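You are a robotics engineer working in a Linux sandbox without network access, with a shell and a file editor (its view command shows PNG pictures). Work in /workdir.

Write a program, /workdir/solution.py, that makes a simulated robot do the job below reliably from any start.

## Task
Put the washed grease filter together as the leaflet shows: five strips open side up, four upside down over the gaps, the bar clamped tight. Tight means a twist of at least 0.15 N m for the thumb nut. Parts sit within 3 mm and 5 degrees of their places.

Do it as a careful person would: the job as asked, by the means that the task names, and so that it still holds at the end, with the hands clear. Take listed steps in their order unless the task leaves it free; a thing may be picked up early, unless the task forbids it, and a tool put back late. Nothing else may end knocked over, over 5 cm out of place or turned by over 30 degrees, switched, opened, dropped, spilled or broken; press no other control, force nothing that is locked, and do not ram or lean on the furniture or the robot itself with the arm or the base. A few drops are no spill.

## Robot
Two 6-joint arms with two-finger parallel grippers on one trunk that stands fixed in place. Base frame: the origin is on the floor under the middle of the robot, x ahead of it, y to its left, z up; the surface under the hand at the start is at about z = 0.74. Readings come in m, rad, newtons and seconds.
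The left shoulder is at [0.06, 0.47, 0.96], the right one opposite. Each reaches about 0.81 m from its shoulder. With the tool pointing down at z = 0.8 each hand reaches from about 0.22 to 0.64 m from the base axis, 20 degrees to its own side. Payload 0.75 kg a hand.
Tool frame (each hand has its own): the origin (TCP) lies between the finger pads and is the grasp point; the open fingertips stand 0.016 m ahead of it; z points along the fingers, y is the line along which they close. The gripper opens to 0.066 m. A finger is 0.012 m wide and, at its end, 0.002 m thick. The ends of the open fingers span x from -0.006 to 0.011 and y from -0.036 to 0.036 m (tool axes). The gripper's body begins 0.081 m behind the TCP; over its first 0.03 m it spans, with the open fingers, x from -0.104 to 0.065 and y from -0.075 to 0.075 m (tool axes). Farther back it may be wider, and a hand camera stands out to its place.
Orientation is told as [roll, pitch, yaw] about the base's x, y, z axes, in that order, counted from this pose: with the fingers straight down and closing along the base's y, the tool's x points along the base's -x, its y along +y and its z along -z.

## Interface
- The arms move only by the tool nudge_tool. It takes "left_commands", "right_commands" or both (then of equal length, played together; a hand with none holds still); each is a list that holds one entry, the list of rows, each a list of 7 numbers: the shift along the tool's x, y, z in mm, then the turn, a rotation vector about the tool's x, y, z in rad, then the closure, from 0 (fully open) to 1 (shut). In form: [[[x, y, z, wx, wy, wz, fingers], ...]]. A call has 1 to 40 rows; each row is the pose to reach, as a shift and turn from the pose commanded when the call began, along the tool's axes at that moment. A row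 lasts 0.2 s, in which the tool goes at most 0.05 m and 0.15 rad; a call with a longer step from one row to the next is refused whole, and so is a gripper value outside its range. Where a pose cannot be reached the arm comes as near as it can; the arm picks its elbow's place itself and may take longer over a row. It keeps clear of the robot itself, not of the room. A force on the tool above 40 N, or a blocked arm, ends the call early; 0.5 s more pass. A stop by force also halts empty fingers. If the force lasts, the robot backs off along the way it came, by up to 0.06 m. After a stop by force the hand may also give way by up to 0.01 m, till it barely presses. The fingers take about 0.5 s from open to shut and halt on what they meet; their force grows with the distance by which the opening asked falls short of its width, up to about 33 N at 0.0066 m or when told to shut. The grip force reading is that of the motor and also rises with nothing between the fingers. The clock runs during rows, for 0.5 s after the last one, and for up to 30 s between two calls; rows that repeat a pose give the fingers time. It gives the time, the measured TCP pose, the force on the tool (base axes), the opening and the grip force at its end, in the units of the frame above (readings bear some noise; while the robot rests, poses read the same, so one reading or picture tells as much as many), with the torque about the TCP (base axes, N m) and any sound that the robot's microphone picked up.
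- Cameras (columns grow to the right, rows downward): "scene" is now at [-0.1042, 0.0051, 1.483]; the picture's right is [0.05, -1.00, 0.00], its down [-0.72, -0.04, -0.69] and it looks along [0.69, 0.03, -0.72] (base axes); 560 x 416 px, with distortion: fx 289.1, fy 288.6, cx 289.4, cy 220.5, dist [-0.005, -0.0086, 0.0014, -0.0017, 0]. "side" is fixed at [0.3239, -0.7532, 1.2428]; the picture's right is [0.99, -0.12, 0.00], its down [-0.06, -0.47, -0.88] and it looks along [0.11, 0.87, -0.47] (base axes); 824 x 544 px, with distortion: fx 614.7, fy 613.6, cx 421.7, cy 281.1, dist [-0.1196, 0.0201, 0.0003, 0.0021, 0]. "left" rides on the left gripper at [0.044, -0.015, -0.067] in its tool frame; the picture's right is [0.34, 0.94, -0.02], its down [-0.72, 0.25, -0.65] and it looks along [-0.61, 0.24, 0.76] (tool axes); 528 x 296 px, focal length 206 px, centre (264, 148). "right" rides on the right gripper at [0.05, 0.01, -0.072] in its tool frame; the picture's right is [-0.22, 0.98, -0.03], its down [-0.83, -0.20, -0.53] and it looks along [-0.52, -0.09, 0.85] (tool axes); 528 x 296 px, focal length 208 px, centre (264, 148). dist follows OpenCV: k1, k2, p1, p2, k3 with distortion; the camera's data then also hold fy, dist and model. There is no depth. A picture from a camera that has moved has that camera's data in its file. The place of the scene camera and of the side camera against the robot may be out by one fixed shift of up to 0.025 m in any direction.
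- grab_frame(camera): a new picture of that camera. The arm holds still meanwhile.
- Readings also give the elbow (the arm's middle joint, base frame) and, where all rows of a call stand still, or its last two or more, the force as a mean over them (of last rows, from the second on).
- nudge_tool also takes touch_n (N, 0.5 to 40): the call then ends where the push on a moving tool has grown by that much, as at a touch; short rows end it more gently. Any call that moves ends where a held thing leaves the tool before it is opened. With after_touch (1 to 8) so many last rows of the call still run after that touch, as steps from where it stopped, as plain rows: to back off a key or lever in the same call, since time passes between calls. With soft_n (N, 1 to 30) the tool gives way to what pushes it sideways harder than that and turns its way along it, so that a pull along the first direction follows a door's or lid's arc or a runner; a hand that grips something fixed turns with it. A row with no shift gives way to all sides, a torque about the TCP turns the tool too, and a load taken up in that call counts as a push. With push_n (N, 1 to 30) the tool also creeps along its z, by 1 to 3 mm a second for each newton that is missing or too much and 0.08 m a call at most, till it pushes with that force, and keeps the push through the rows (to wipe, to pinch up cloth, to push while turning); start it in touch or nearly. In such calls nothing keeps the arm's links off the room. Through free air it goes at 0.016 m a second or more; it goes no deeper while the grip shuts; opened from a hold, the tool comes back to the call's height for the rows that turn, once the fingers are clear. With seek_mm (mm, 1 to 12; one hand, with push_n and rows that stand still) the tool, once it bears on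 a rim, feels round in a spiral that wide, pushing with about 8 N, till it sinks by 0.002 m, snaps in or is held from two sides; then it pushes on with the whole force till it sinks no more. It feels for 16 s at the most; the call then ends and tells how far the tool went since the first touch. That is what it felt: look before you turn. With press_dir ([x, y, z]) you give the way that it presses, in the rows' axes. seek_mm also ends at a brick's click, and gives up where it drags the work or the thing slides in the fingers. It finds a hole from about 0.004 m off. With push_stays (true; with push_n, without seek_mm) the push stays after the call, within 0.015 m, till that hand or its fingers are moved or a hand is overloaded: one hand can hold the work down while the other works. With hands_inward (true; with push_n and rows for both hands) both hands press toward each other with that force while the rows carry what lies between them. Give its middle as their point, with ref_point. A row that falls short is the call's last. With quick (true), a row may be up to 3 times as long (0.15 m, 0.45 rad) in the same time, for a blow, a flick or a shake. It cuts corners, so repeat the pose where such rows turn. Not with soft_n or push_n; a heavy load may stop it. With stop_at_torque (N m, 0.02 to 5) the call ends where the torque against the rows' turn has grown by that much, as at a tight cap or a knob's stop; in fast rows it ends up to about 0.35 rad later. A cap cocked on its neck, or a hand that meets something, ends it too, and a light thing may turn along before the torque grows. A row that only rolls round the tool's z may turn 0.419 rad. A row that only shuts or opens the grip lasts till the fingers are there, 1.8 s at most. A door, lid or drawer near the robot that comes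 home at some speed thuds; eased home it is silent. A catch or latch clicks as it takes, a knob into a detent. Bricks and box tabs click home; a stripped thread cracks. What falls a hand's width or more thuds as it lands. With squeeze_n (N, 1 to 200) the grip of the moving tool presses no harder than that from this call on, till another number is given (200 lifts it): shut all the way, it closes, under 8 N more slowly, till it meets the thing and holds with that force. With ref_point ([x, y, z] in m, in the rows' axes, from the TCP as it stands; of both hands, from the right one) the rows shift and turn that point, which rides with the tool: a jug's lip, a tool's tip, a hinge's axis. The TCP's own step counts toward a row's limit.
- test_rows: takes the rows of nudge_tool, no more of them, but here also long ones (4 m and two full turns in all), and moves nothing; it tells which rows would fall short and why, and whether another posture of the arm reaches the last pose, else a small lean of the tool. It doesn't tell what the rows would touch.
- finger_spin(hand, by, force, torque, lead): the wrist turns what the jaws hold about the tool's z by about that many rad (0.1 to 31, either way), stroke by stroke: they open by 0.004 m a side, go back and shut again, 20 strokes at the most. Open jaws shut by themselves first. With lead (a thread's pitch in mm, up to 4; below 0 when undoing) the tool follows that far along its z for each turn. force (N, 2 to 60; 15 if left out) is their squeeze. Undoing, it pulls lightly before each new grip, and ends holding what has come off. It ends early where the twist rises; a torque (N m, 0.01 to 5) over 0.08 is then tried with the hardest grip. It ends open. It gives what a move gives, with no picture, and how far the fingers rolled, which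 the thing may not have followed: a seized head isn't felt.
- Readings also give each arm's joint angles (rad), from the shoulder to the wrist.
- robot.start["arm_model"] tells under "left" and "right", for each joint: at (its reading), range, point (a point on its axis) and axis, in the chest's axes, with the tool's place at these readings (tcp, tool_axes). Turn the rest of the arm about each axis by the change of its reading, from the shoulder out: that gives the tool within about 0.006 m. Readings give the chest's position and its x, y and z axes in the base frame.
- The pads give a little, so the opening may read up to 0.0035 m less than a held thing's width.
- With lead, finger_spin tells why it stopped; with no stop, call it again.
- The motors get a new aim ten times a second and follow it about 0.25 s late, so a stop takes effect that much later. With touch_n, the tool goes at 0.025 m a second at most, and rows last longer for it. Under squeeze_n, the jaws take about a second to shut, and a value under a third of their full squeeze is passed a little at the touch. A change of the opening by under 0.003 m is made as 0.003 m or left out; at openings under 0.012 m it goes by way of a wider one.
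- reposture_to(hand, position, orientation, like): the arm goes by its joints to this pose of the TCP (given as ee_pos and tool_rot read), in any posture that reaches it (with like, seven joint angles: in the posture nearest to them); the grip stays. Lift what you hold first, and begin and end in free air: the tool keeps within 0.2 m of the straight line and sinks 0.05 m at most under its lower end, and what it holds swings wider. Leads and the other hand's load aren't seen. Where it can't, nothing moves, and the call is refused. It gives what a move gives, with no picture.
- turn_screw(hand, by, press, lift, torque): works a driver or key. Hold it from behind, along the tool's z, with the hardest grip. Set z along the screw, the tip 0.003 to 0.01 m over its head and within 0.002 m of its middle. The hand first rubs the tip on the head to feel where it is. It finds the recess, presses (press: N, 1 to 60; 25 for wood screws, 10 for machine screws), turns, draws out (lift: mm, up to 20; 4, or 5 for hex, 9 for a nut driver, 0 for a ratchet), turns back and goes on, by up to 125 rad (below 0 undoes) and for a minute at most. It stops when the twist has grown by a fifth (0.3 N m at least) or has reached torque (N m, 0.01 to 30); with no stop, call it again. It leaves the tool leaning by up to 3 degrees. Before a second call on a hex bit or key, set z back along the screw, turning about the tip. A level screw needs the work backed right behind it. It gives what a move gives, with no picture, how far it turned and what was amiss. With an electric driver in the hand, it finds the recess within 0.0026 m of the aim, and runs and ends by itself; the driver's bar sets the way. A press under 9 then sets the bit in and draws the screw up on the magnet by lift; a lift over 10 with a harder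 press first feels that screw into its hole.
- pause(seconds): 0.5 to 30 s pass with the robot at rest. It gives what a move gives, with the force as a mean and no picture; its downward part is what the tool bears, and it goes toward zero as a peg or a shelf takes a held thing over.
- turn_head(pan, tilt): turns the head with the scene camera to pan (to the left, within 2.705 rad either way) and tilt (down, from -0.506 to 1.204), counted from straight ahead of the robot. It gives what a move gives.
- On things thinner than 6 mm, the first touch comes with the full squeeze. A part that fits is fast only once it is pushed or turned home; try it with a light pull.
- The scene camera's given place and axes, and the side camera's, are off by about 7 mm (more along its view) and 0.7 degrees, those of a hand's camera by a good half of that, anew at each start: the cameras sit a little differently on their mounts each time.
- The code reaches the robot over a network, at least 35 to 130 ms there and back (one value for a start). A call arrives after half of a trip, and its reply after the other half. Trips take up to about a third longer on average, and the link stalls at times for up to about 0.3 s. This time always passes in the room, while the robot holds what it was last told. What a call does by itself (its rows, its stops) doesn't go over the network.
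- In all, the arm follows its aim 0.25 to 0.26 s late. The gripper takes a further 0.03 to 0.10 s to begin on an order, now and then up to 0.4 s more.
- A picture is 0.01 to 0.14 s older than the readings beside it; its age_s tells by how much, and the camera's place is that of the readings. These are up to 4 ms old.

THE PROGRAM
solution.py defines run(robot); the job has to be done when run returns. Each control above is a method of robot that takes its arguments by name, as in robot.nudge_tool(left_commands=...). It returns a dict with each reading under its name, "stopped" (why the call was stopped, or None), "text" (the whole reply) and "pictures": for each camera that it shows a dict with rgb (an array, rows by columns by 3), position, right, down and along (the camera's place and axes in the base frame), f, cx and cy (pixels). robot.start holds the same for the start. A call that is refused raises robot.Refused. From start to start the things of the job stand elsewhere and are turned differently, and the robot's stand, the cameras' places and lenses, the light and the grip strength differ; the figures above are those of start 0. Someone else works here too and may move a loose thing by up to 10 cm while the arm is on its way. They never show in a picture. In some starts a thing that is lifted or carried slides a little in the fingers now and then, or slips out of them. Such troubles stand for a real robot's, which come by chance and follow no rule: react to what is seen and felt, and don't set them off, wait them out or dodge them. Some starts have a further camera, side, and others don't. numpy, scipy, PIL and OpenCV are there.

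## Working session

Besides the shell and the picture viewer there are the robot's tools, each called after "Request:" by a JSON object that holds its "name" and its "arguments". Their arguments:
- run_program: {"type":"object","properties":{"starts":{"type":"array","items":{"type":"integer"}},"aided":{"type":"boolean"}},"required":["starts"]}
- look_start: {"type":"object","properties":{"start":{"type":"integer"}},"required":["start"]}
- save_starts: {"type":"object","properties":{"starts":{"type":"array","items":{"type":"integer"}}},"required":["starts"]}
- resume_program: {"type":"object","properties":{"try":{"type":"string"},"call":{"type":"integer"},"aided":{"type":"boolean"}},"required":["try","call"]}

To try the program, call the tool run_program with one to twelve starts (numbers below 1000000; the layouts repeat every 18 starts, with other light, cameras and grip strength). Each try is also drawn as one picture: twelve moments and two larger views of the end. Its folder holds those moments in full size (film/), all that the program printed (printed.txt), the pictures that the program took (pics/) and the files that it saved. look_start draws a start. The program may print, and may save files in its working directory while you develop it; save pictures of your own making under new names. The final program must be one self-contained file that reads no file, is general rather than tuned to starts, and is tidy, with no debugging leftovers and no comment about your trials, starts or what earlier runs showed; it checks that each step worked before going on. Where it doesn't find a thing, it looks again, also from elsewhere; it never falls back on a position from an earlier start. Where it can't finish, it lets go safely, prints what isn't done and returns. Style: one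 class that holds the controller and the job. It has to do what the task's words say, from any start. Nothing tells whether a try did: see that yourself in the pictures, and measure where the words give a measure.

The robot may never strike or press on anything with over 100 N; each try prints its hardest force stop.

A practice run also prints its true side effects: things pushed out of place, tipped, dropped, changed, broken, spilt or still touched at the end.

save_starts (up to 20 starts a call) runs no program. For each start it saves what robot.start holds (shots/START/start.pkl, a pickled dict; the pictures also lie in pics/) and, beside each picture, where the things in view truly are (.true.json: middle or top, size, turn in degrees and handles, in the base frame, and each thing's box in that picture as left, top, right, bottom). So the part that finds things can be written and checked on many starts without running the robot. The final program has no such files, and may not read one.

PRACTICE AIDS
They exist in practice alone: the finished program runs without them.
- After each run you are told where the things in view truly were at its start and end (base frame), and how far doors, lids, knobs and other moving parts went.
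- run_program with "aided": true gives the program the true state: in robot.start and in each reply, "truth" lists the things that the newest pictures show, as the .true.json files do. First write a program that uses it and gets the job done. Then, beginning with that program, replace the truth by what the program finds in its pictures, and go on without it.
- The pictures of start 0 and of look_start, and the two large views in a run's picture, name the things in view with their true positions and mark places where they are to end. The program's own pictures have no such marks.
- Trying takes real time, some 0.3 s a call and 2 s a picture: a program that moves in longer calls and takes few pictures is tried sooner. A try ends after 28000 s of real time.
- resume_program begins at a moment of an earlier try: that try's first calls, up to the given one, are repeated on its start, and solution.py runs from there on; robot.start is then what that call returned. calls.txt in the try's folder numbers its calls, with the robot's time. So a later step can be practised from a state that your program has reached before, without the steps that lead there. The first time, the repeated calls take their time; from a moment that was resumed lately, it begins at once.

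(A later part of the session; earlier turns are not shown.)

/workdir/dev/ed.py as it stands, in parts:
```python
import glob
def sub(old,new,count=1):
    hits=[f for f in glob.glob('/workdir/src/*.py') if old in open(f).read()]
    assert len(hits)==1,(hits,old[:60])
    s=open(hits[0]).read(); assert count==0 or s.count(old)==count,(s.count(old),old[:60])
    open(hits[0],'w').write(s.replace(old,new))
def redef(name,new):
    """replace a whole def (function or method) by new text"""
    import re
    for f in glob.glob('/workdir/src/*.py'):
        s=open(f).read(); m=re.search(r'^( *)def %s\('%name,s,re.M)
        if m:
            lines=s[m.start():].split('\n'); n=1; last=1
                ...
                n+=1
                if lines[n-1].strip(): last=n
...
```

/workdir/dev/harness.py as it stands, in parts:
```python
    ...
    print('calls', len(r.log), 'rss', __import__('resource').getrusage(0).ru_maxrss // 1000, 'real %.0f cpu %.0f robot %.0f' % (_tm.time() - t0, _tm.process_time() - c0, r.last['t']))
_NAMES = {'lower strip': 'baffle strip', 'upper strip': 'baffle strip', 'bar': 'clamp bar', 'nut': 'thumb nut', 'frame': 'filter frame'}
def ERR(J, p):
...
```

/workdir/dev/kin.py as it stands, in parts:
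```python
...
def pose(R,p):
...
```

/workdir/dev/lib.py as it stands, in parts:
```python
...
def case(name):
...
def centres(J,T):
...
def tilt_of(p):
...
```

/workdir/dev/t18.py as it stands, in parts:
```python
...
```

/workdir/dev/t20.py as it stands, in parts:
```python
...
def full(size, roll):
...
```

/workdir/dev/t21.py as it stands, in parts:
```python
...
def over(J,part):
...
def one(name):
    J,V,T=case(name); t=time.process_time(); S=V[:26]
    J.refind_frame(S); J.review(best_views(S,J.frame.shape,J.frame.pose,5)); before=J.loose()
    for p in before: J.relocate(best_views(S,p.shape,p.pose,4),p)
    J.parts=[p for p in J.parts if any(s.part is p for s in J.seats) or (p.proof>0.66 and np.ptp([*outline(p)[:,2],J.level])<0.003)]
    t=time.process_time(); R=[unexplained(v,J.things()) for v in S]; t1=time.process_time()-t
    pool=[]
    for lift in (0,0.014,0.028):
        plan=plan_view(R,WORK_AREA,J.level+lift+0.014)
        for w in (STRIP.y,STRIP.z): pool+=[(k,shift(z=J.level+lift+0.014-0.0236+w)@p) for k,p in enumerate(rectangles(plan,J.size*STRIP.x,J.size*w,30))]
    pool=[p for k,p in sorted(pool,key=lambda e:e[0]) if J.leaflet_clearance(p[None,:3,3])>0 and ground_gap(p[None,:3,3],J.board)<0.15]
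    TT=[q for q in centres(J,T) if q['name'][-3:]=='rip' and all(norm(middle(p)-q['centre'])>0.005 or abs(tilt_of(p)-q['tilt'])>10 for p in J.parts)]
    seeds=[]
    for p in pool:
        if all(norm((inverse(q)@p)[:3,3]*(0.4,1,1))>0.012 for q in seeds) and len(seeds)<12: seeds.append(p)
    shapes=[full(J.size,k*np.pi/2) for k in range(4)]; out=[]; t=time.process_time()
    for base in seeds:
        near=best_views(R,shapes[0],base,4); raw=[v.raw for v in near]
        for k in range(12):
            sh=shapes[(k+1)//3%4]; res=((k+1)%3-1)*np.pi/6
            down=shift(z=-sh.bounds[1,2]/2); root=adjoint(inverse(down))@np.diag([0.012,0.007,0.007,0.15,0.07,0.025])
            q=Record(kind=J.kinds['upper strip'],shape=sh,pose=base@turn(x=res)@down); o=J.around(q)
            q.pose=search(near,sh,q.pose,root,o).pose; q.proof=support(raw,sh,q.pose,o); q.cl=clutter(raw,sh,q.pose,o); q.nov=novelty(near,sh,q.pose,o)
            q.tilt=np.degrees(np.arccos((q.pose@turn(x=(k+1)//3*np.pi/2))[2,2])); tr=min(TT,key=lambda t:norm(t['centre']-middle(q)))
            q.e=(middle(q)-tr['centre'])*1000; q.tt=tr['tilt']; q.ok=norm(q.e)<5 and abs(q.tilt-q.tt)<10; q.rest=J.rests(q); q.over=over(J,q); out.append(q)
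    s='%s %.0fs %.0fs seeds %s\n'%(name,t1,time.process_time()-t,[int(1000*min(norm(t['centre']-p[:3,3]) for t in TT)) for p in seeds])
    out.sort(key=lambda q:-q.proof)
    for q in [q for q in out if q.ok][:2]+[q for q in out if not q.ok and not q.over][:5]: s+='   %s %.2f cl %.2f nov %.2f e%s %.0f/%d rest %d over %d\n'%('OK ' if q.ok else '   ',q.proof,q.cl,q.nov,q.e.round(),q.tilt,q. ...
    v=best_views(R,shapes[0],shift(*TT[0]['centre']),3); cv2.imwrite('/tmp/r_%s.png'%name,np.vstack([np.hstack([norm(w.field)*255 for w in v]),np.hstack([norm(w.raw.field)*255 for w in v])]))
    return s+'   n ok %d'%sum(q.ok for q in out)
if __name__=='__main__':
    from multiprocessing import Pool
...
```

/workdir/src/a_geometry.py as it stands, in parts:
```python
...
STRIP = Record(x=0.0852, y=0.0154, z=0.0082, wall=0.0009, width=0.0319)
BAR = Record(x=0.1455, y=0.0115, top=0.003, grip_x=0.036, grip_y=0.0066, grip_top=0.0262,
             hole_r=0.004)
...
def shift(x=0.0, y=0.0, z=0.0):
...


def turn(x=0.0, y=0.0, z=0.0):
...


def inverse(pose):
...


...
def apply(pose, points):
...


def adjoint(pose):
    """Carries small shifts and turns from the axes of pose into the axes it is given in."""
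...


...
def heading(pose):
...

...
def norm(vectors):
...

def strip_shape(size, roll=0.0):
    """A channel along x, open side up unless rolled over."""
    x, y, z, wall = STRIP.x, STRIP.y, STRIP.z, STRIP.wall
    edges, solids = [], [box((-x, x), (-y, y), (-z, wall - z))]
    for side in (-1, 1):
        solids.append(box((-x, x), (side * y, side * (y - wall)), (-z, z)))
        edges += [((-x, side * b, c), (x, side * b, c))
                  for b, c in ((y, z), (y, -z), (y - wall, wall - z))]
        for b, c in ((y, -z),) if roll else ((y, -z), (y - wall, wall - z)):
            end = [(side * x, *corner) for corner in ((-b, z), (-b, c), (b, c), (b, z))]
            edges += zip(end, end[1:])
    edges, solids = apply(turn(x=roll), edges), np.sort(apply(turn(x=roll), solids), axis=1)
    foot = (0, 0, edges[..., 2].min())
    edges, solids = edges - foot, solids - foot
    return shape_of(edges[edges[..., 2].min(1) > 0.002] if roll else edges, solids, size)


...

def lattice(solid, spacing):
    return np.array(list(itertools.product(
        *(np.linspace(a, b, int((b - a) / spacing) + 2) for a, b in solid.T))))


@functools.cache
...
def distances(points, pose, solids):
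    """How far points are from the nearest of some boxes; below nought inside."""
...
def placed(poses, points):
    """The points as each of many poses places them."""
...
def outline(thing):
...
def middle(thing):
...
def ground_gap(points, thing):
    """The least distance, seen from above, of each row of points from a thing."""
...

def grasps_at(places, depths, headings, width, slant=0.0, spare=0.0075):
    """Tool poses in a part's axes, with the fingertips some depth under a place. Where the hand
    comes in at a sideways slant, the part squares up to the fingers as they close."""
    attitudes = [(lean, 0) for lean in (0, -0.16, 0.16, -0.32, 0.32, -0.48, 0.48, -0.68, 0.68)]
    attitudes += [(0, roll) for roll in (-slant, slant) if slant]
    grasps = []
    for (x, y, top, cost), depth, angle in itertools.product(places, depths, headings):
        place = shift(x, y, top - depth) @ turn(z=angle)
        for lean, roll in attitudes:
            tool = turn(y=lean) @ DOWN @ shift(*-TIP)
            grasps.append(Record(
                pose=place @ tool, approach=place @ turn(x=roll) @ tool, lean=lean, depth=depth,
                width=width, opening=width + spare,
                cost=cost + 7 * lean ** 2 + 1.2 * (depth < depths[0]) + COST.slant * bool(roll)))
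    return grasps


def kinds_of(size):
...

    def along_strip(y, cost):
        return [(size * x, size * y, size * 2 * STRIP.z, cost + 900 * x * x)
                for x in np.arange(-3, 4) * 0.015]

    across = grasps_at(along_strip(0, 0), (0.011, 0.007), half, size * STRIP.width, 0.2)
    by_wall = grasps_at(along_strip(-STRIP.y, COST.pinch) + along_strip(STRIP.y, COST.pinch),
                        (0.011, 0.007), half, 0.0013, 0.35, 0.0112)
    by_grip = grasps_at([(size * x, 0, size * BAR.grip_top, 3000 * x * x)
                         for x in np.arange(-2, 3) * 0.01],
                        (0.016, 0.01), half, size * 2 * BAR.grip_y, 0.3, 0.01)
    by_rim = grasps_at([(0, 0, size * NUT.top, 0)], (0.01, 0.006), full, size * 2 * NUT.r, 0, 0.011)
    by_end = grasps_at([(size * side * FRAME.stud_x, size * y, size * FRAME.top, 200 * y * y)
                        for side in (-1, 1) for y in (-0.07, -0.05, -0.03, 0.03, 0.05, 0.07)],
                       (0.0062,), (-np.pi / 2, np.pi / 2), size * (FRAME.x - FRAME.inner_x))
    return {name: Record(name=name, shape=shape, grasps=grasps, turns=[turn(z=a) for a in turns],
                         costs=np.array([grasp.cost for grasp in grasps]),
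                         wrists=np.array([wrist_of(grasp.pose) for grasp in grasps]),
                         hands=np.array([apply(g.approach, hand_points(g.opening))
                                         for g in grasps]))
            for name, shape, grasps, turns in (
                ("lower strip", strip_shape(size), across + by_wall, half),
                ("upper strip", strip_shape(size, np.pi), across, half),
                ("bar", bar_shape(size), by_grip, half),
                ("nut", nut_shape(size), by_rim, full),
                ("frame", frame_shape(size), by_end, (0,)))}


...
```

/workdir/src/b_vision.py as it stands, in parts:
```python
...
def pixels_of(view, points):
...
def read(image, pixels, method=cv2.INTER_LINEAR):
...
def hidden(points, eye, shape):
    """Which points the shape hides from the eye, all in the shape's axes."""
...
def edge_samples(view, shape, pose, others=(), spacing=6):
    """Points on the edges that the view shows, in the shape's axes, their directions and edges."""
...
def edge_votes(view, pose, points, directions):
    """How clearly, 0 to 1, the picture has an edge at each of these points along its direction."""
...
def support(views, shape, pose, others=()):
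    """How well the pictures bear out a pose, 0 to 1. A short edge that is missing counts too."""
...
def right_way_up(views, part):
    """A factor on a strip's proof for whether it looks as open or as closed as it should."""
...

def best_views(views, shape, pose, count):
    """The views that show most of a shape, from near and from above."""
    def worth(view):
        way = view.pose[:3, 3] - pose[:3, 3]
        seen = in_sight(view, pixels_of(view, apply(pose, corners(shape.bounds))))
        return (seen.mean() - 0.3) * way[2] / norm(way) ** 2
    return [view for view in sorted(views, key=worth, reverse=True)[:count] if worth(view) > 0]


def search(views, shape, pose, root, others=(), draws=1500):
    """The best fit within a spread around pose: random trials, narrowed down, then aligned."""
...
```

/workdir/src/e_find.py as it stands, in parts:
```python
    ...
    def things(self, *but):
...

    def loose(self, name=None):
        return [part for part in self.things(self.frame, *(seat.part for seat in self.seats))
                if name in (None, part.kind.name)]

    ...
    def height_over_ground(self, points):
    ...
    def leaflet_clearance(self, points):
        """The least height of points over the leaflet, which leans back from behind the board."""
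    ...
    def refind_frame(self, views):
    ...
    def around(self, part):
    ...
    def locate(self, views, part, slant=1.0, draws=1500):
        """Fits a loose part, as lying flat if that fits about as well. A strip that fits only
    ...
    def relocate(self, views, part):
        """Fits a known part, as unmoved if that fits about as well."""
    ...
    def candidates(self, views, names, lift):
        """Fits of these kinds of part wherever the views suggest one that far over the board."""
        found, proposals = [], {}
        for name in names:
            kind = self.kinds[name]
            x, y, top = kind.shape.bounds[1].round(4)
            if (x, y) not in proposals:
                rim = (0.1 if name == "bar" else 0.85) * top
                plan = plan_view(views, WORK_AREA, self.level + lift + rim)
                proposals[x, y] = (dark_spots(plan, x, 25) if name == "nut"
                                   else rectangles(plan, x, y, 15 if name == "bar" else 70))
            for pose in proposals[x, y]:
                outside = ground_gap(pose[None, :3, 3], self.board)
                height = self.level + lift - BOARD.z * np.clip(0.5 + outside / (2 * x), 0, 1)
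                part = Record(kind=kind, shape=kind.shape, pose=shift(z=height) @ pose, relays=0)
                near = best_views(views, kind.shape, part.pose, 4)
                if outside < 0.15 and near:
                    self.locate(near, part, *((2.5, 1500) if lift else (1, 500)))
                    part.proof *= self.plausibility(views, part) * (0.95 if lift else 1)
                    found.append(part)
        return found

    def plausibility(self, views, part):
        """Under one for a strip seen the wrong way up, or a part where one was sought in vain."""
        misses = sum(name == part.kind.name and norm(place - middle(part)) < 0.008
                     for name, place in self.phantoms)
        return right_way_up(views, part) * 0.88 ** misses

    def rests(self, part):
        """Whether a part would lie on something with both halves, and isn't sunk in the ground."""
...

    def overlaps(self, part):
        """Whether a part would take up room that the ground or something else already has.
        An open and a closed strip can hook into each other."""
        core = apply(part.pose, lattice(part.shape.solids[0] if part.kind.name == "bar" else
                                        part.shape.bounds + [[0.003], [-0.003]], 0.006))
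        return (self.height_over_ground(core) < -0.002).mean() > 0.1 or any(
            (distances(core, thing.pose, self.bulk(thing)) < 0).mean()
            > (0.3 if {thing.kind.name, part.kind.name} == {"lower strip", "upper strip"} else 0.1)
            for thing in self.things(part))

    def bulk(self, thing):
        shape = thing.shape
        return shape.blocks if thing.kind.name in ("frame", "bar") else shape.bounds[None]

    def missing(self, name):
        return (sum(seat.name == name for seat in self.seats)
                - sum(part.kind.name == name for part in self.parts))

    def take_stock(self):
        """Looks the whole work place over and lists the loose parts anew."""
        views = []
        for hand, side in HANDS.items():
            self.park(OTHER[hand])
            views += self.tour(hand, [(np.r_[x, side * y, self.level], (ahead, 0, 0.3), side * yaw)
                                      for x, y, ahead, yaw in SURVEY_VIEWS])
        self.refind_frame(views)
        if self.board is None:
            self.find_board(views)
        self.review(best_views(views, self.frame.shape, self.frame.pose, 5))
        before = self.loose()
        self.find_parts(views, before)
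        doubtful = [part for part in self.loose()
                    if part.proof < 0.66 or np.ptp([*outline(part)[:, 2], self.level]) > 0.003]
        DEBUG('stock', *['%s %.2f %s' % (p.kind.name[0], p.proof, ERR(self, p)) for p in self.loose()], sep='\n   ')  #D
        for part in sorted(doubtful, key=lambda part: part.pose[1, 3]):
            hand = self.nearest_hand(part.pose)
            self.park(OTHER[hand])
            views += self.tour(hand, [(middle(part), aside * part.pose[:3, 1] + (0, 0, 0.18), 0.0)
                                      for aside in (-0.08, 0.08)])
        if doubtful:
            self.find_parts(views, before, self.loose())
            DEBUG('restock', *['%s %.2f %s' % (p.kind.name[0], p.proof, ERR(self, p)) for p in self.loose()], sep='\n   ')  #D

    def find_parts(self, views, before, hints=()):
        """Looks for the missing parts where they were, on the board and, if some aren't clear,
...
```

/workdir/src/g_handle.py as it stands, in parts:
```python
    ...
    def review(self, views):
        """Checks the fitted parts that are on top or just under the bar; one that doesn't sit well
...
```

View /workdir/v/a.png

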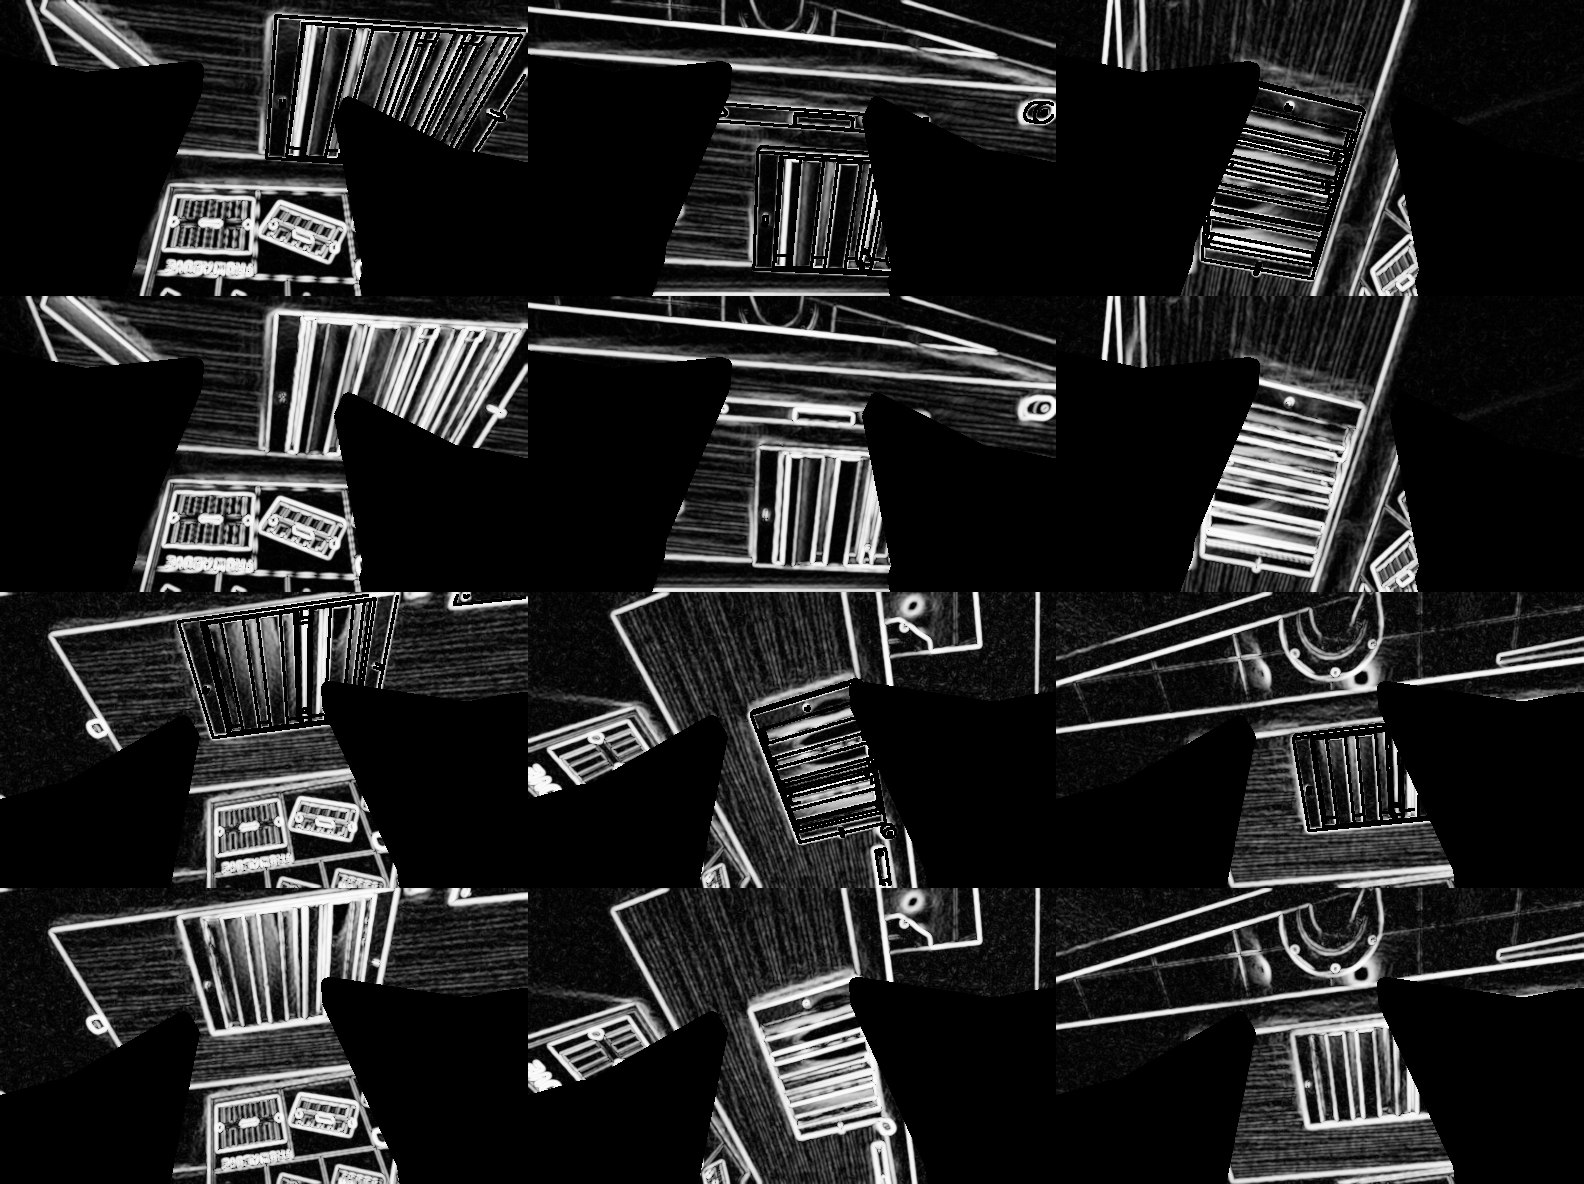

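```bash
cd /workdir/dev && export OMP_NUM_THREADS=1 && cat > t22.py <<'E'
from t21 import *
def backdrop(view, things):
    pts,votes=[np.zeros((0,3))],[]
    for th in things:
        P,D,_=edge_samples(view,th.shape,th.pose,[o for o in things if o is not th],4)
        if len(P): pts.append(apply(th.pose,P)); votes.extend(edge_votes(view,th.pose,P,D))
    view.back=np.concatenate(pts),np.array(votes)
def through(views,q):
    v=[]
    for view in views:
        into=inverse(q.pose); v.extend(view.back[1][hidden(apply(into,view.back[0]),apply(into,view.pose[:3,3]),q.shape)])
    return np.sum(v)/(len(v)+10),len(v)
def one(name):
    J,V,T=case(name); t=time.process_time(); S=V[:int(os.environ.get('N',26))]
    J.refind_frame(S); J.review(best_views(S,J.frame.shape,J.frame.pose,5)); before=J.loose()
    found=[]; c=J.candidates
    def cc(*a):
        r=c(*a); found.extend(r); return r
    J.candidates=cc; J.find_parts(S,before)
    J.parts=[p for p in J.parts if any(s.part is p for s in J.seats) or (p.proof>0.66 and np.ptp([*outline(p)[:,2],J.level])<0.003)]
    for v in S: backdrop(v,J.things())
    TT=[q for q in centres(J,T) if q['name'][-3:]=='rip' and all(norm(middle(p)-q['centre'])>0.007 or abs(tilt_of(p)-q['tilt'])>10 for p in J.parts)]
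    def rate(q,near):
        q.th,q.n=through(near,q); tr=min(TT,key=lambda t:norm(t['centre']-middle(q)))
        q.e=(middle(q)-tr['centre'])*1000; q.tt=tr['tilt']; q.ok=norm(q.e)<5 and abs(q.tilt-q.tt)<10; q.rest=J.rests(q); q.over=over(J,q)
        q.text='   %s %.2f th %.2f (%d) e%s %.0f/%d rest %d over %d\n'%('OK ' if q.ok else '   ',q.proof,q.th,q.n,q.e.round(),q.tilt,q.tt,q.rest,q.over)
    pool=sorted([p for p in found if 'strip' in p.kind.name and p.proof>0.4 and not J.overlaps(p)],key=lambda p:-p.proof); seeds=[]
    for p in pool:
        if all(norm(middle(p)-middle(q))>0.012 for q in seeds) and len(seeds)<8: seeds.append(p); p.tilt=tilt_of(p); rate(p,best_views(S,p.shape,p.pose,4))
    shapes=[full(J.size,k*np.pi/2) for k in range(4)]; out=[]; t=time.process_time()
    for p in seeds:
        near=best_views(S,p.shape,p.pose,4)
        for k in range(12):
            sh=shapes[(k+1)//3%4]; res=((k+1)%3-1)*np.pi/6
            base=shift(*middle(p))@turn(z=heading(p.pose))@turn(y=-np.arcsin(p.pose[2,0]))
            down=shift(z=-sh.bounds[1,2]/2); root=adjoint(inverse(down))@np.diag([0.008,0.007,0.007,0.15,0.05,0.02])
            q=Record(kind=J.kinds['upper strip'],shape=sh,pose=base@turn(x=res)@down); o=J.around(q)
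            q.pose=search(near,sh,q.pose,root,o).pose; q.proof=support(near,sh,q.pose,o)
            q.tilt=np.degrees(np.arccos((q.pose@turn(x=(k+1)//3*np.pi/2))[2,2])); rate(q,near); out.append(q)
    s='%s %.0fs\n'%(name,time.process_time()-t)+''.join(p.text for p in seeds[:5])+'  --\n'
    out.sort(key=lambda q:-q.proof)
    for q in [q for q in out if q.ok][:1]+[q for q in out if not q.ok and not q.over][:5]: s+=q.text
    return s+'   n ok %d'%sum(q.ok for q in out)
if __name__=='__main__':
    from multiprocessing import Pool
    for s in Pool(2).imap(one,sys.argv[1:]): print(s,flush=True)
E
python3 t22.py 027_10_0641 027_10_0802 027_12_0612 027_3_1062 027_3_1394 027_2_0681 027_3_0952 
```

```text
027_10_0641 9s
       0.62 th 0.74 (411) e[-20. 109.   3.] 136/90 rest 1 over 0
       0.61 th 0.68 (564) e[-22. 125.   1.] 153/90 rest 1 over 0
       0.54 th 0.60 (391) e[-3.  2.  8.] 163/90 rest 1 over 0
       0.52 th 0.69 (510) e[-29. 119.  30.] 171/90 rest 0 over 0
       0.43 th 0.72 (391) e[-26. 146.   3.] 173/90 rest 1 over 0
  --
   OK  0.80 th 0.39 (209) e[-1.  1. -1.] 90/90 rest 1 over 0
       0.81 th 0.62 (196) e[-19. 112. -11.] 62/90 rest 0 over 0
       0.79 th 0.53 (122) e[-27. 165. -11.] 85/90 rest 0 over 0
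       0.78 th 0.44 (251) e[-0. -4.  1.] 72/90 rest 1 over 0
       0.66 th 0.43 (233) e[-1. -4.  1.] 107/90 rest 1 over 0
       0.59 th 0.73 (428) e[-24. 142.   1.] 163/90 rest 1 over 0
   n ok 2
027_10_0802 7s
       0.82 th 0.00 (0) e[   4. -238.  -13.] 180/90 rest 1 over 0
       0.66 th 0.69 (511) e[-29. 127.  31.] 154/90 rest 0 over 0
       0.56 th 0.72 (371) e[-21. 110.   1.] 135/90 rest 0 over 0
       0.55 th 0.61 (413) e[-2.  0.  6.] 164/90 rest 1 over 0
       0.44 th 0.69 (545) e[-20. 115.  16.] 162/90 rest 1 over 0
  --
   OK  0.80 th 0.40 (213) e[-1.  1. -1.] 90/90 rest 1 over 0
       0.77 th 0.39 (223) e[-0. -3.  0.] 74/90 rest 1 over 0
       0.77 th 0.41 (235) e[-0. -4.  1.] 72/90 rest 1 over 0
       0.71 th 0.77 (327) e[-24. 142.  -0.] 6/90 rest 1 over 0
       0.66 th 0.42 (237) e[-1. -4.  1.] 108/90 rest 1 over 0
       0.65 th 0.67 (298) e[-1. -3. -1.] 50/90 rest 1 over 0
   n ok 1
027_12_0612 12s
       0.70 th 0.65 (451) e[-3. 18. -0.] 148/90 rest 1 over 0
       0.61 th 0.79 (504) e[-3. 64.  5.] 179/90 rest 1 over 0
       0.58 th 0.76 (413) e[-2. 83. -4.] 148/90 rest 0 over 0
       0.55 th 0.77 (443) e[ -0. 131.  -4.] 151/90 rest 0 over 0
       0.55 th 0.77 (479) e[-3. 47.  6.] 172/90 rest 1 over 0
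  --
   OK  0.78 th 0.31 (183) e[-1.  1. -0.] 87/90 rest 1 over 0
       0.78 th 0.69 (153) e[ -4.  47. -16.] 158/90 rest 0 over 0
       0.74 th 0.47 (186) e[-5. -2. -7.] 14/90 rest 1 over 0
       0.73 th 0.76 (327) e[-1. 53.  0.] 24/90 rest 1 over 0
       0.73 th 0.65 (466) e[-3.  1.  6.] 14/90 rest 1 over 0
       0.72 th 0.76 (247) e[-2. 51. -1.] 21/90 rest 1 over 0
   n ok 6
027_3_1062 7s
       0.63 th 0.60 (383) e[ -3. -21.   2.] 166/150 rest 1 over 0
       0.57 th 0.56 (26) e[  0.  38. -17.] 180/150 rest 0 over 0
       0.56 th 0.52 (282) e[-1.  6.  5.] 157/150 rest 1 over 0
       0.52 th 0.80 (189) e[-12. -76.   9.] 132/150 rest 1 over 0
       0.48 th 0.65 (437) e[-13. -24.  17.] 178/150 rest 1 over 0
  --
   OK  0.69 th 0.46 (374) e[ 1. -1. -0.] 151/150 rest 1 over 0
       0.87 th 0.57 (353) e[ -3. -21.   1.] 164/150 rest 1 over 0
       0.86 th 0.57 (349) e[ -2. -21.   1.] 166/150 rest 1 over 0
       0.83 th 0.62 (399) e[ -4. -21.   3.] 165/150 rest 1 over 0
       0.82 th 0.79 (137) e[-11. -72.  -6.] 86/150 rest 1 over 0
       0.80 th 0.77 (122) e[-11. -71.  -6.] 95/150 rest 1 over 0
   n ok 1
027_3_1394 5s
       0.78 th 0.44 (309) e[-2. -3. -0.] 166/150 rest 1 over 0
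       0.68 th 0.46 (279) e[-1.  3. -1.] 167/152 rest 1 over 0
       0.68 th 0.49 (24) e[-10. -94. -14.] 179/152 rest 1 over 0
       0.55 th 0.59 (387) e[ -3. -23.   1.] 180/152 rest 1 over 0
       0.42 th 0.00 (0) e[ 333. -242.  -25.] 178/152 rest 0 over 0
  --
   OK  0.77 th 0.44 (356) e[-0. -0. -1.] 151/150 rest 1 over 0
       0.87 th 0.59 (395) e[ -3. -22.   1.] 178/152 rest 1 over 0
       0.86 th 0.59 (396) e[ -3. -22.   1.] 176/152 rest 1 over 0
       0.81 th 0.49 (305) e[ -2. -21.   0.] 164/152 rest 1 over 0
       0.79 th 0.56 (67) e[-1.  6. -8.] 31/152 rest 1 over 0
       0.78 th 0.56 (188) e[ -5. -20.   0.] 12/152 rest 1 over 0
   n ok 3
027_2_0681 11s
   OK  0.60 th 0.09 (78) e[-1.  0. -2.] 163/161 rest 1 over 0
       0.57 th 0.70 (316) e[ 71. 263. -10.] 128/161 rest 0 over 0
       0.56 th 0.75 (435) e[ 79. 239.  -4.] 164/161 rest 1 over 0
       0.54 th 0.79 (286) e[ 80. 191.   2.] 146/161 rest 1 over 0
       0.54 th 0.72 (552) e[ 78. 252.  -4.] 176/161 rest 1 over 0
  --
   OK  0.77 th 0.09 (82) e[-0.  1. -1.] 163/161 rest 1 over 0
       0.82 th 0.72 (134) e[ 83. 183. -14.] 83/161 rest 1 over 0
       0.82 th 0.70 (344) e[ 78. 256.  -9.] 80/161 rest 1 over 0
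       0.81 th 0.72 (366) e[ 78. 256. -10.] 80/161 rest 1 over 0
       0.78 th 0.68 (128) e[ 83. 183. -13.] 97/161 rest 1 over 0
       0.78 th 0.70 (400) e[ 78. 258.  -9.] 89/161 rest 1 over 0
   n ok 3
027_3_0952 3s
   OK  0.69 th 0.09 (70) e[-0.  1.  0.] 159/162 rest 1 over 0
       0.42 th 0.61 (32) e[-22. 136. -23.] 180/162 rest 1 over 0
       0.41 th 0.00 (0) e[326. -56. -30.] 180/162 rest 1 over 0
  --
   OK  0.68 th 0.09 (70) e[ 0. -0. -1.] 167/162 rest 1 over 0
       0.59 th 0.09 (67) e[-2.  1.  1.] 22/162 rest 1 over 0
       0.58 th 0.09 (60) e[-2. -1. 11.] 12/162 rest 0 over 0
       0.58 th 0.00 (0) e[334. -56. -33.] 4/162 rest 1 over 0
       0.56 th 0.12 (48) e[ 1. -1.  5.] 66/162 rest 1 over 0
       0.56 th 0.08 (46) e[-1.  4. -3.] 93/162 rest 0 over 0
   n ok 3
```

```bash
cd /workdir/dev && export OMP_NUM_THREADS=1 && python3 - <<'E'
s=open('t22.py').read()
s=s.replace("""into=inverse(q.pose); v.extend(view.back[1][hidden(apply(into,view.back[0]),apply(into,view.pose[:3,3]),q.shape)])""",
"""into=inverse(q.pose); h=hidden(apply(into,view.back[0]),apply(into,view.pose[:3,3]),q.shape)
        own=pixels_of(view,apply(q.pose,edge_samples(view,q.shape,q.pose,(),2)[0])); px=pixels_of(view,view.back[0][h])
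        v.extend(view.back[1][h][norm(px[:,None]-own).min(1,initial=9)>2])""")
open('t22.py','w').write(s)
E
python3 t22.py 027_10_0641 027_12_0612 027_3_1062 027_3_1394; N=30 python3 t22.py 027_10_0641 027_12_0612 027_3_1062 027_3_1394
```

```text
027_10_0641 9s
       0.62 th 0.73 (305) e[-20. 109.   3.] 136/90 rest 1 over 0
       0.61 th 0.60 (379) e[-22. 125.   1.] 153/90 rest 1 over 0
       0.54 th 0.55 (265) e[-3.  2.  8.] 163/90 rest 1 over 0
       0.52 th 0.67 (382) e[-29. 119.  30.] 171/90 rest 0 over 0
       0.43 th 0.71 (220) e[-26. 146.   3.] 173/90 rest 1 over 0
  --
   OK  0.80 th 0.32 (120) e[-1.  1. -1.] 90/90 rest 1 over 0
       0.81 th 0.57 (80) e[-19. 112. -11.] 62/90 rest 0 over 0
       0.79 th 0.57 (40) e[-27. 165. -11.] 85/90 rest 0 over 0
       0.78 th 0.35 (126) e[-0. -4.  1.] 72/90 rest 1 over 0
       0.66 th 0.34 (128) e[-1. -4.  1.] 107/90 rest 1 over 0
       0.59 th 0.55 (110) e[-24. 142.   1.] 163/90 rest 1 over 0
   n ok 2
027_12_0612 12s
       0.70 th 0.62 (343) e[-3. 18. -0.] 148/90 rest 1 over 0
       0.61 th 0.78 (364) e[-3. 64.  5.] 179/90 rest 1 over 0
       0.58 th 0.74 (289) e[-2. 83. -4.] 148/90 rest 0 over 0
       0.55 th 0.74 (298) e[ -0. 131.  -4.] 151/90 rest 0 over 0
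       0.55 th 0.76 (295) e[-3. 47.  6.] 172/90 rest 1 over 0
  --
   OK  0.78 th 0.08 (84) e[-1.  1. -0.] 87/90 rest 1 over 0
       0.78 th 0.65 (90) e[ -4.  47. -16.] 158/90 rest 0 over 0
       0.74 th 0.37 (97) e[-5. -2. -7.] 14/90 rest 1 over 0
       0.73 th 0.68 (103) e[-1. 53.  0.] 24/90 rest 1 over 0
       0.73 th 0.34 (154) e[-3.  1.  6.] 14/90 rest 1 over 0
       0.72 th 0.57 (69) e[-2. 51. -1.] 21/90 rest 1 over 0
   n ok 6
027_3_1062 7s
       0.63 th 0.55 (255) e[ -3. -21.   2.] 166/150 rest 1 over 0
       0.57 th 0.00 (0) e[  0.  38. -17.] 180/150 rest 0 over 0
       0.56 th 0.47 (180) e[-1.  6.  5.] 157/150 rest 1 over 0
       0.52 th 0.77 (112) e[-12. -76.   9.] 132/150 rest 1 over 0
       0.48 th 0.64 (286) e[-13. -24.  17.] 178/150 rest 1 over 0
  --
   OK  0.69 th 0.30 (158) e[ 1. -1. -0.] 151/150 rest 1 over 0
       0.87 th 0.55 (258) e[ -3. -21.   1.] 164/150 rest 1 over 0
       0.86 th 0.55 (255) e[ -2. -21.   1.] 166/150 rest 1 over 0
       0.83 th 0.53 (224) e[ -4. -21.   3.] 165/150 rest 1 over 0
       0.82 th 0.46 (16) e[-11. -72.  -6.] 86/150 rest 1 over 0
       0.80 th 0.48 (17) e[-11. -71.  -6.] 95/150 rest 1 over 0
   n ok 1
027_3_1394 5s
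       0.78 th 0.31 (212) e[-2. -3. -0.] 166/150 rest 1 over 0
       0.68 th 0.41 (161) e[-1.  3. -1.] 167/152 rest 1 over 0
       0.68 th 0.00 (3) e[-10. -94. -14.] 179/152 rest 1 over 0
       0.55 th 0.48 (215) e[ -3. -23.   1.] 180/152 rest 1 over 0
       0.42 th 0.00 (0) e[ 333. -242.  -25.] 178/152 rest 0 over 0
  --
   OK  0.77 th 0.27 (195) e[-0. -0. -1.] 151/150 rest 1 over 0
       0.87 th 0.48 (219) e[ -3. -22.   1.] 178/152 rest 1 over 0
       0.86 th 0.47 (222) e[ -3. -22.   1.] 176/152 rest 1 over 0
       0.81 th 0.49 (250) e[ -2. -21.   0.] 164/152 rest 1 over 0
       0.79 th 0.15 (8) e[-1.  6. -8.] 31/152 rest 1 over 0
       0.78 th 0.59 (100) e[ -5. -20.   0.] 12/152 rest 1 over 0
   n ok 3
027_10_0641 11s
       0.60 th 0.72 (333) e[-20. 110.   1.] 137/90 rest 1 over 0
       0.57 th 0.70 (486) e[-35. 120.  19.] 175/90 rest 1 over 0
       0.55 th 0.66 (460) e[-22. 125.   3.] 145/90 rest 1 over 0
       0.53 th 0.52 (241) e[-2.  1.  5.] 165/90 rest 1 over 0
       0.51 th 0.76 (132) e[-13.  99.   5.] 101/90 rest 0 over 0
  --
   OK  0.80 th 0.32 (120) e[-1.  1. -1.] 90/90 rest 1 over 0
       0.77 th 0.35 (124) e[-0. -4.  1.] 71/90 rest 1 over 0
       0.72 th 0.77 (166) e[-39. 112.   7.] 75/90 rest 1 over 0
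       0.69 th 0.34 (129) e[-1. -4.  1.] 107/90 rest 1 over 0
       0.67 th 0.72 (209) e[-25. 115.   8.] 74/90 rest 1 over 0
       0.66 th 0.60 (141) e[-24. 138. -16.] 164/90 rest 0 over 0
   n ok 2
027_12_0612 12s
       0.61 th 0.69 (416) e[-4. 18.  1.] 149/90 rest 1 over 0
       0.58 th 0.75 (180) e[ -3. 226.  17.] 166/90 rest 1 over 0
       0.54 th 0.76 (292) e[-3. 85. -2.] 153/90 rest 1 over 0
       0.53 th 0.77 (332) e[ -6. 153.  14.] 174/90 rest 1 over 0
       0.52 th 0.74 (349) e[-4. 77. 19.] 180/90 rest 1 over 0
  --
       0.78 th 0.68 (183) e[-2. 18. -7.] 78/90 rest 1 over 0
       0.75 th 0.18 (76) e[-5.  3.  1.] 99/90 rest 1 over 0
       0.75 th 0.56 (74) e[ -1. 151.   5.] 2/90 rest 1 over 0
       0.75 th 0.61 (98) e[ -2. 152.   5.] 3/90 rest 1 over 0
       0.74 th 0.59 (70) e[ -2. 102.  -1.] 21/90 rest 1 over 0
   n ok 0
027_3_1062 10s
       0.68 th 0.69 (232) e[-8. 25. 21.] 167/150 rest 1 over 0
       0.66 th 0.42 (216) e[-7. -1.  4.] 143/150 rest 0 over 0
       0.63 th 0.52 (306) e[-0.  6. 17.] 141/150 rest 1 over 0
       0.63 th 0.55 (255) e[ -3. -21.   2.] 166/150 rest 1 over 0
       0.58 th 0.00 (0) e[  0.  39. -17.] 180/150 rest 0 over 0
  --
   OK  0.73 th 0.30 (225) e[ 1. -0. -1.] 152/150 rest 1 over 0
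       0.87 th 0.55 (258) e[ -3. -21.   1.] 164/150 rest 1 over 0
       0.86 th 0.55 (255) e[ -2. -21.   1.] 166/150 rest 1 over 0
       0.83 th 0.10 (26) e[-1. 10. -3.] 4/150 rest 1 over 0
       0.81 th 0.36 (160) e[ 0. 10. -1.] 173/150 rest 1 over 0
       0.81 th 0.30 (144) e[-1.  7.  9.] 35/150 rest 1 over 0
   n ok 3
027_3_1394 4s
       0.74 th 0.32 (208) e[-1. -3. -0.] 166/150 rest 1 over 0
       0.66 th 0.30 (244) e[-1.  3. -2.] 169/152 rest 1 over 0
       0.43 th 0.00 (0) e[ 333. -242.  -25.] 178/152 rest 0 over 0
  --
   OK  0.77 th 0.27 (194) e[-0. -0. -1.] 151/150 rest 1 over 0
       0.80 th 0.29 (146) e[-1.  5.  7.] 50/152 rest 1 over 0
       0.79 th 0.28 (217) e[-0.  4. -5.] 76/152 rest 1 over 0
       0.78 th 0.25 (185) e[-0.  4. -6.] 104/152 rest 1 over 0
       0.78 th 0.30 (234) e[-0. -1. -1.] 25/152 rest 1 over 0
       0.74 th 0.31 (207) e[-1.  6.  0.] 63/152 rest 1 over 0
   n ok 4
```

```bash
cd /workdir/dev && export OMP_NUM_THREADS=1 && python3 - <<'E'
from ed import *
sub('''BAR = Record(x=0.1455''','''ROLLS = {"lower strip": 0.0, "tipped strip": np.pi / 2, "upper strip": np.pi}
BAR = Record(x=0.1455''')
sub('''def strip_shape(size, roll=0.0):
    """A channel along x, open side up unless rolled over."""''','''def strip_shape(size, roll, top_only=False):
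    """A channel along x, rolled from open side up."""''')
sub("min(1) > 0.002] if roll else edges","min(1) > 0.002] if top_only else edges")
sub('''    def along_strip(y, cost):
        return [(size * x, size * y, size * 2 * STRIP.z, cost + 900 * x * x)
                for x in np.arange(-3, 4) * 0.015]
''','''    def along_strip(y, cost, top=2 * STRIP.z):
        return [(size * x, size * y, size * top, cost + 900 * x * x)
                for x in np.arange(-3, 4) * 0.015]
''')
sub('''    by_grip = grasps_at(''','''    on_edge = grasps_at(along_strip(0, 0, 2 * STRIP.y), (0.014, 0.008), half, size * 2 * STRIP.z,
                        0.3, 0.01)
    by_grip = grasps_at(''')
sub('''("lower strip", strip_shape(size), across + by_wall, half),
                ("upper strip", strip_shape(size, np.pi), across, half),''','''("lower strip", strip_shape(size, 0), across + by_wall, half),
                ("upper strip", strip_shape(size, np.pi, top_only=True), across, half),
                ("tipped strip", strip_shape(size, np.pi / 2), on_edge, half),''')
sub('''def best_views(''','''def opacity(views, part, things):
    """A factor on a part's proof, under one where edges show that it would hide."""
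    votes, into = [], inverse(part.pose)
    for view in best_views(views, part.shape, part.pose, 4):
        own = pixels_of(view, apply(part.pose, edge_samples(view, part.shape, part.pose, (), 2)[0]))
        for thing in things:
            points, directions, _ = edge_samples(view, thing.shape, thing.pose, things, 4)
            behind = hidden(apply(into @ thing.pose, points), (into @ view.pose)[:3, 3], part.shape)
            pixels = pixels_of(view, apply(thing.pose, points[behind]))
            behind[behind] = (norm(pixels[:, None] - own) > 2).all(1)
            if behind.any():
                votes.extend(edge_votes(view, thing.pose, points[behind], directions[behind]))
    return min(1.33 - sum(votes) / (len(votes) + 20), 1)


def best_views(''')
sub('''        """Under one for a strip seen the wrong way up, or a part where one was sought in vain."""
        misses = sum(name == part.kind.name and norm(place - middle(part)) < 0.008
                     for name, place in self.phantoms)
        return right_way_up(views, part) * 0.88 ** misses
''','''        """Under one for a strip seen the wrong way up, a part that the filter shows through, or
        one where such a part was sought in vain."""
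        if part.proof < 0.4:
            return 0.5
        misses = sum(name == part.kind.name and norm(place - middle(part)) < 0.008
                     for name, place in self.phantoms)
        under = [thing for thing in self.things(part, *self.loose())
                 if ground_gap(outline(part), thing) < 0.01]
        return right_way_up(views, part) * opacity(views, part, under) * 0.88 ** misses
''')
redef('overlaps','''
    def overlaps(self, part):
        """Whether a part would take up room that the ground or something else already has.
        Strips that lie on different sides can reach into each other, but their walls can't cross."""
        core = apply(part.pose, lattice(part.shape.solids[0] if part.kind.name == "bar" else
                                        part.shape.bounds + [[0.003], [-0.003]], 0.006))
        for thing in self.things(part):
            share = (distances(core, thing.pose, self.bulk(thing)) < 0).mean()
            nested = len({thing.kind.name, part.kind.name} & set(ROLLS)) == 2
            if share > 0.1 and (not nested or share > 0.62 or walls_cross(part, thing)):
                return True
        return (self.height_over_ground(core) < -0.002).mean() > 0.1
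''')
sub('''def grasps_at(''','''def walls_cross(strip, other):
    """Whether two strips cut through each other, even with one of them moved up or aside a little."""
    walls = np.concatenate([lattice(solid, (0.02, 0.0007, 0.0007)) for solid in strip.shape.solids])
    nudges = [shift(*(aside * strip.pose[:3, 1] * (1, 1, 0) + (0, 0, 0.0025)))
              for aside in np.linspace(-0.003, 0.003, 5)]
    return (distances(placed(nudges @ strip.pose, walls), other.pose, other.shape.solids)
            < 0).any(1).all()


def grasps_at(''')
redef('lattice','''
def lattice(solid, spacing):
    counts = np.int32((solid[1] - solid[0]) / spacing) + 2
    return np.stack(np.meshgrid(*map(np.linspace, *solid, counts), indexing="ij"), -1).reshape(-1, 3)
''')
redef('missing','''
    def missing(self, name):
        return (sum(name in seat.name for seat in self.seats)
                - sum(name in part.kind.name for part in self.parts))

    def doubtful(self):
        """The loose parts that aren't clearly seen to lie flat on the board."""
        return [part for part in self.loose() if part.proof < 0.66
                or self.missing(part.kind.name) < 0 or np.ptp([*outline(part)[:, 2], self.level]) > 0.003]
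''')
sub('''        doubtful = [part for part in self.loose()
                    if part.proof < 0.66 or np.ptp([*outline(part)[:, 2], self.level]) > 0.003]
''','''        doubtful = self.doubtful()
''')
sub(''' or self.missing(part.kind.name) < 0''','')
redef('find_parts','''
    def choose(self, found):
        """Takes the likeliest fits that can lie there together as the loose parts."""
        self.parts, waiting = self.fitted(), [part for part in found if part.proof > 0.5]
        while waiting := [part for part in waiting if self.missing(part.kind.name.split()[-1]) > 0
                          and not self.overlaps(part)]:
            waiting.sort(key=lambda part: part.proof * (1 if self.rests(part) else 0.72)
                         * (1 if self.missing(part.kind.name) > 0 else 0.88))
            self.parts.append(waiting.pop())

    def rolled_strips(self, views, found):
        """Fits of a strip that has rolled onto any side, near the best of the unclear fits."""
        self.parts, hunches, fits = self.things(self.frame, *self.doubtful()), [], []
        for part in sorted(found, key=lambda part: -part.proof):
            if (part.kind.name in ROLLS and len(hunches) < min(3 * self.missing("strip"), 5)
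                    and all(norm(middle(part) - middle(hunch)) > 0.015 for hunch in hunches)
                    and not self.overlaps(part)):
                hunches.append(part)
        sides = [(name, 0) for name in ROLLS] + [("tipped strip", np.pi)]
        for hunch, (name, flip), roll, aside in itertools.product(
                hunches, sides, (-0.5, 0, 0.5), (-0.011, 0, 0.011)):
            shape = strip_shape(self.size, ROLLS[name])
            pose = shift(*middle(hunch)) @ turn(z=heading(hunch.pose)) @ turn(y=-hunch.pose[2, 0])
            pose = pose @ shift(y=aside) @ turn(x=roll) @ turn(z=flip) @ shift(*-shape.bounds.mean(0))
            part = Record(kind=self.kinds[name], shape=shape, pose=pose, relays=0)
            self.locate(best_views(views, shape, pose, 4), part, 1.5)
            part.proof *= 0.95 * self.plausibility(views, part)
            fits.append(part)
        return fits

    def find_parts(self, views, before, hints=()):
        """Looks for the missing parts where they were, on the board and, if some aren't clear,
        on other things and rolled over."""
        self.parts, found = self.fitted(), []
        for part in (*before, *hints):
            again = Record(**vars(part))
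            self.relocate(best_views(views, part.shape, part.pose, 4), again)
            bonus = 1.08 if len(found) < len(before) else 1
            again.proof *= bonus * self.plausibility(views, again)
            found.append(again)
        names = [name for name in self.kinds if self.missing(name) > 0]
        for lift in (0, 0.014, 0.028):
            self.parts = self.fitted()
            found += self.candidates(views, names, lift)
            self.choose(found)
            names = [name for name in names if self.missing(name) > 0
                     or any(part.proof < 0.66 for part in self.loose(name))]
        for _ in range(2):
            found += self.rolled_strips(views, found)
            self.choose(found)
        self.found = found  #D
''')
sub('''    def loose(self, name=None):
        return [part for part in self.things(self.frame, *(seat.part for seat in self.seats))
''','''    def fitted(self):
        return [seat.part for seat in self.seats if seat.part]

    def loose(self, name=None):
        return [part for part in self.things(self.frame, *self.fitted())
''')
sub('''                if outside < 0.15 and near:''','''                if outside < 0.15 and near and self.leaflet_clearance(outline(part)) > -0.01:''')
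E
sed -i "s/_NAMES = {/_NAMES = {'tipped strip': 'baffle strip', /" harness.py
python3 t18.py 027_10_0641 027_10_0802 027_12_0612 027_3_1062 027_3_1394 027_2_0681 027_3_0952 027_11_0343 027_13_0310 027_17_0781 027_8_0781 027_0_0603
```

```text
027_0_0603d 18s min 0.82 MISS bar 11
027_10_0641d 121s min 0.63 BAD u 0.63 e[-1, -3, 0] 105/90; MISS rip 90
027_10_0802d 115s min 0.54 BAD u 0.54 e[-1, -2, 3] 157/90; MISS rip 90
027_11_0343d 127s min 0.54 BAD u 0.54 e[-2, -11, 8] 158/0; MISS rip 0
027_12_0612d 130s min 0.52 BAD u 0.52 e[-3, 18, 0] 148/90; MISS rip 90
027_13_0310d 110s min 0.54 BAD u 0.54 e[-1, -6, 34] 178/0; MISS rip 0
027_17_0781d 37s min 0.64 
027_2_0681d 93s min 0.60 ok u 0.60 163/161; MISS nut 11
027_3_0952d 92s min 0.69 ok n 0.73 23/23; ok u 0.69 159/162
027_3_1062d 108s min 0.68 ok n 0.71 23/22; BAD l 0.68 e[-1, 9, 8] 34/150; MISS rip 150
Still running in the background as job /tmp/bash_jobs.1000/eaea625b0d11 (pid 9263).
```

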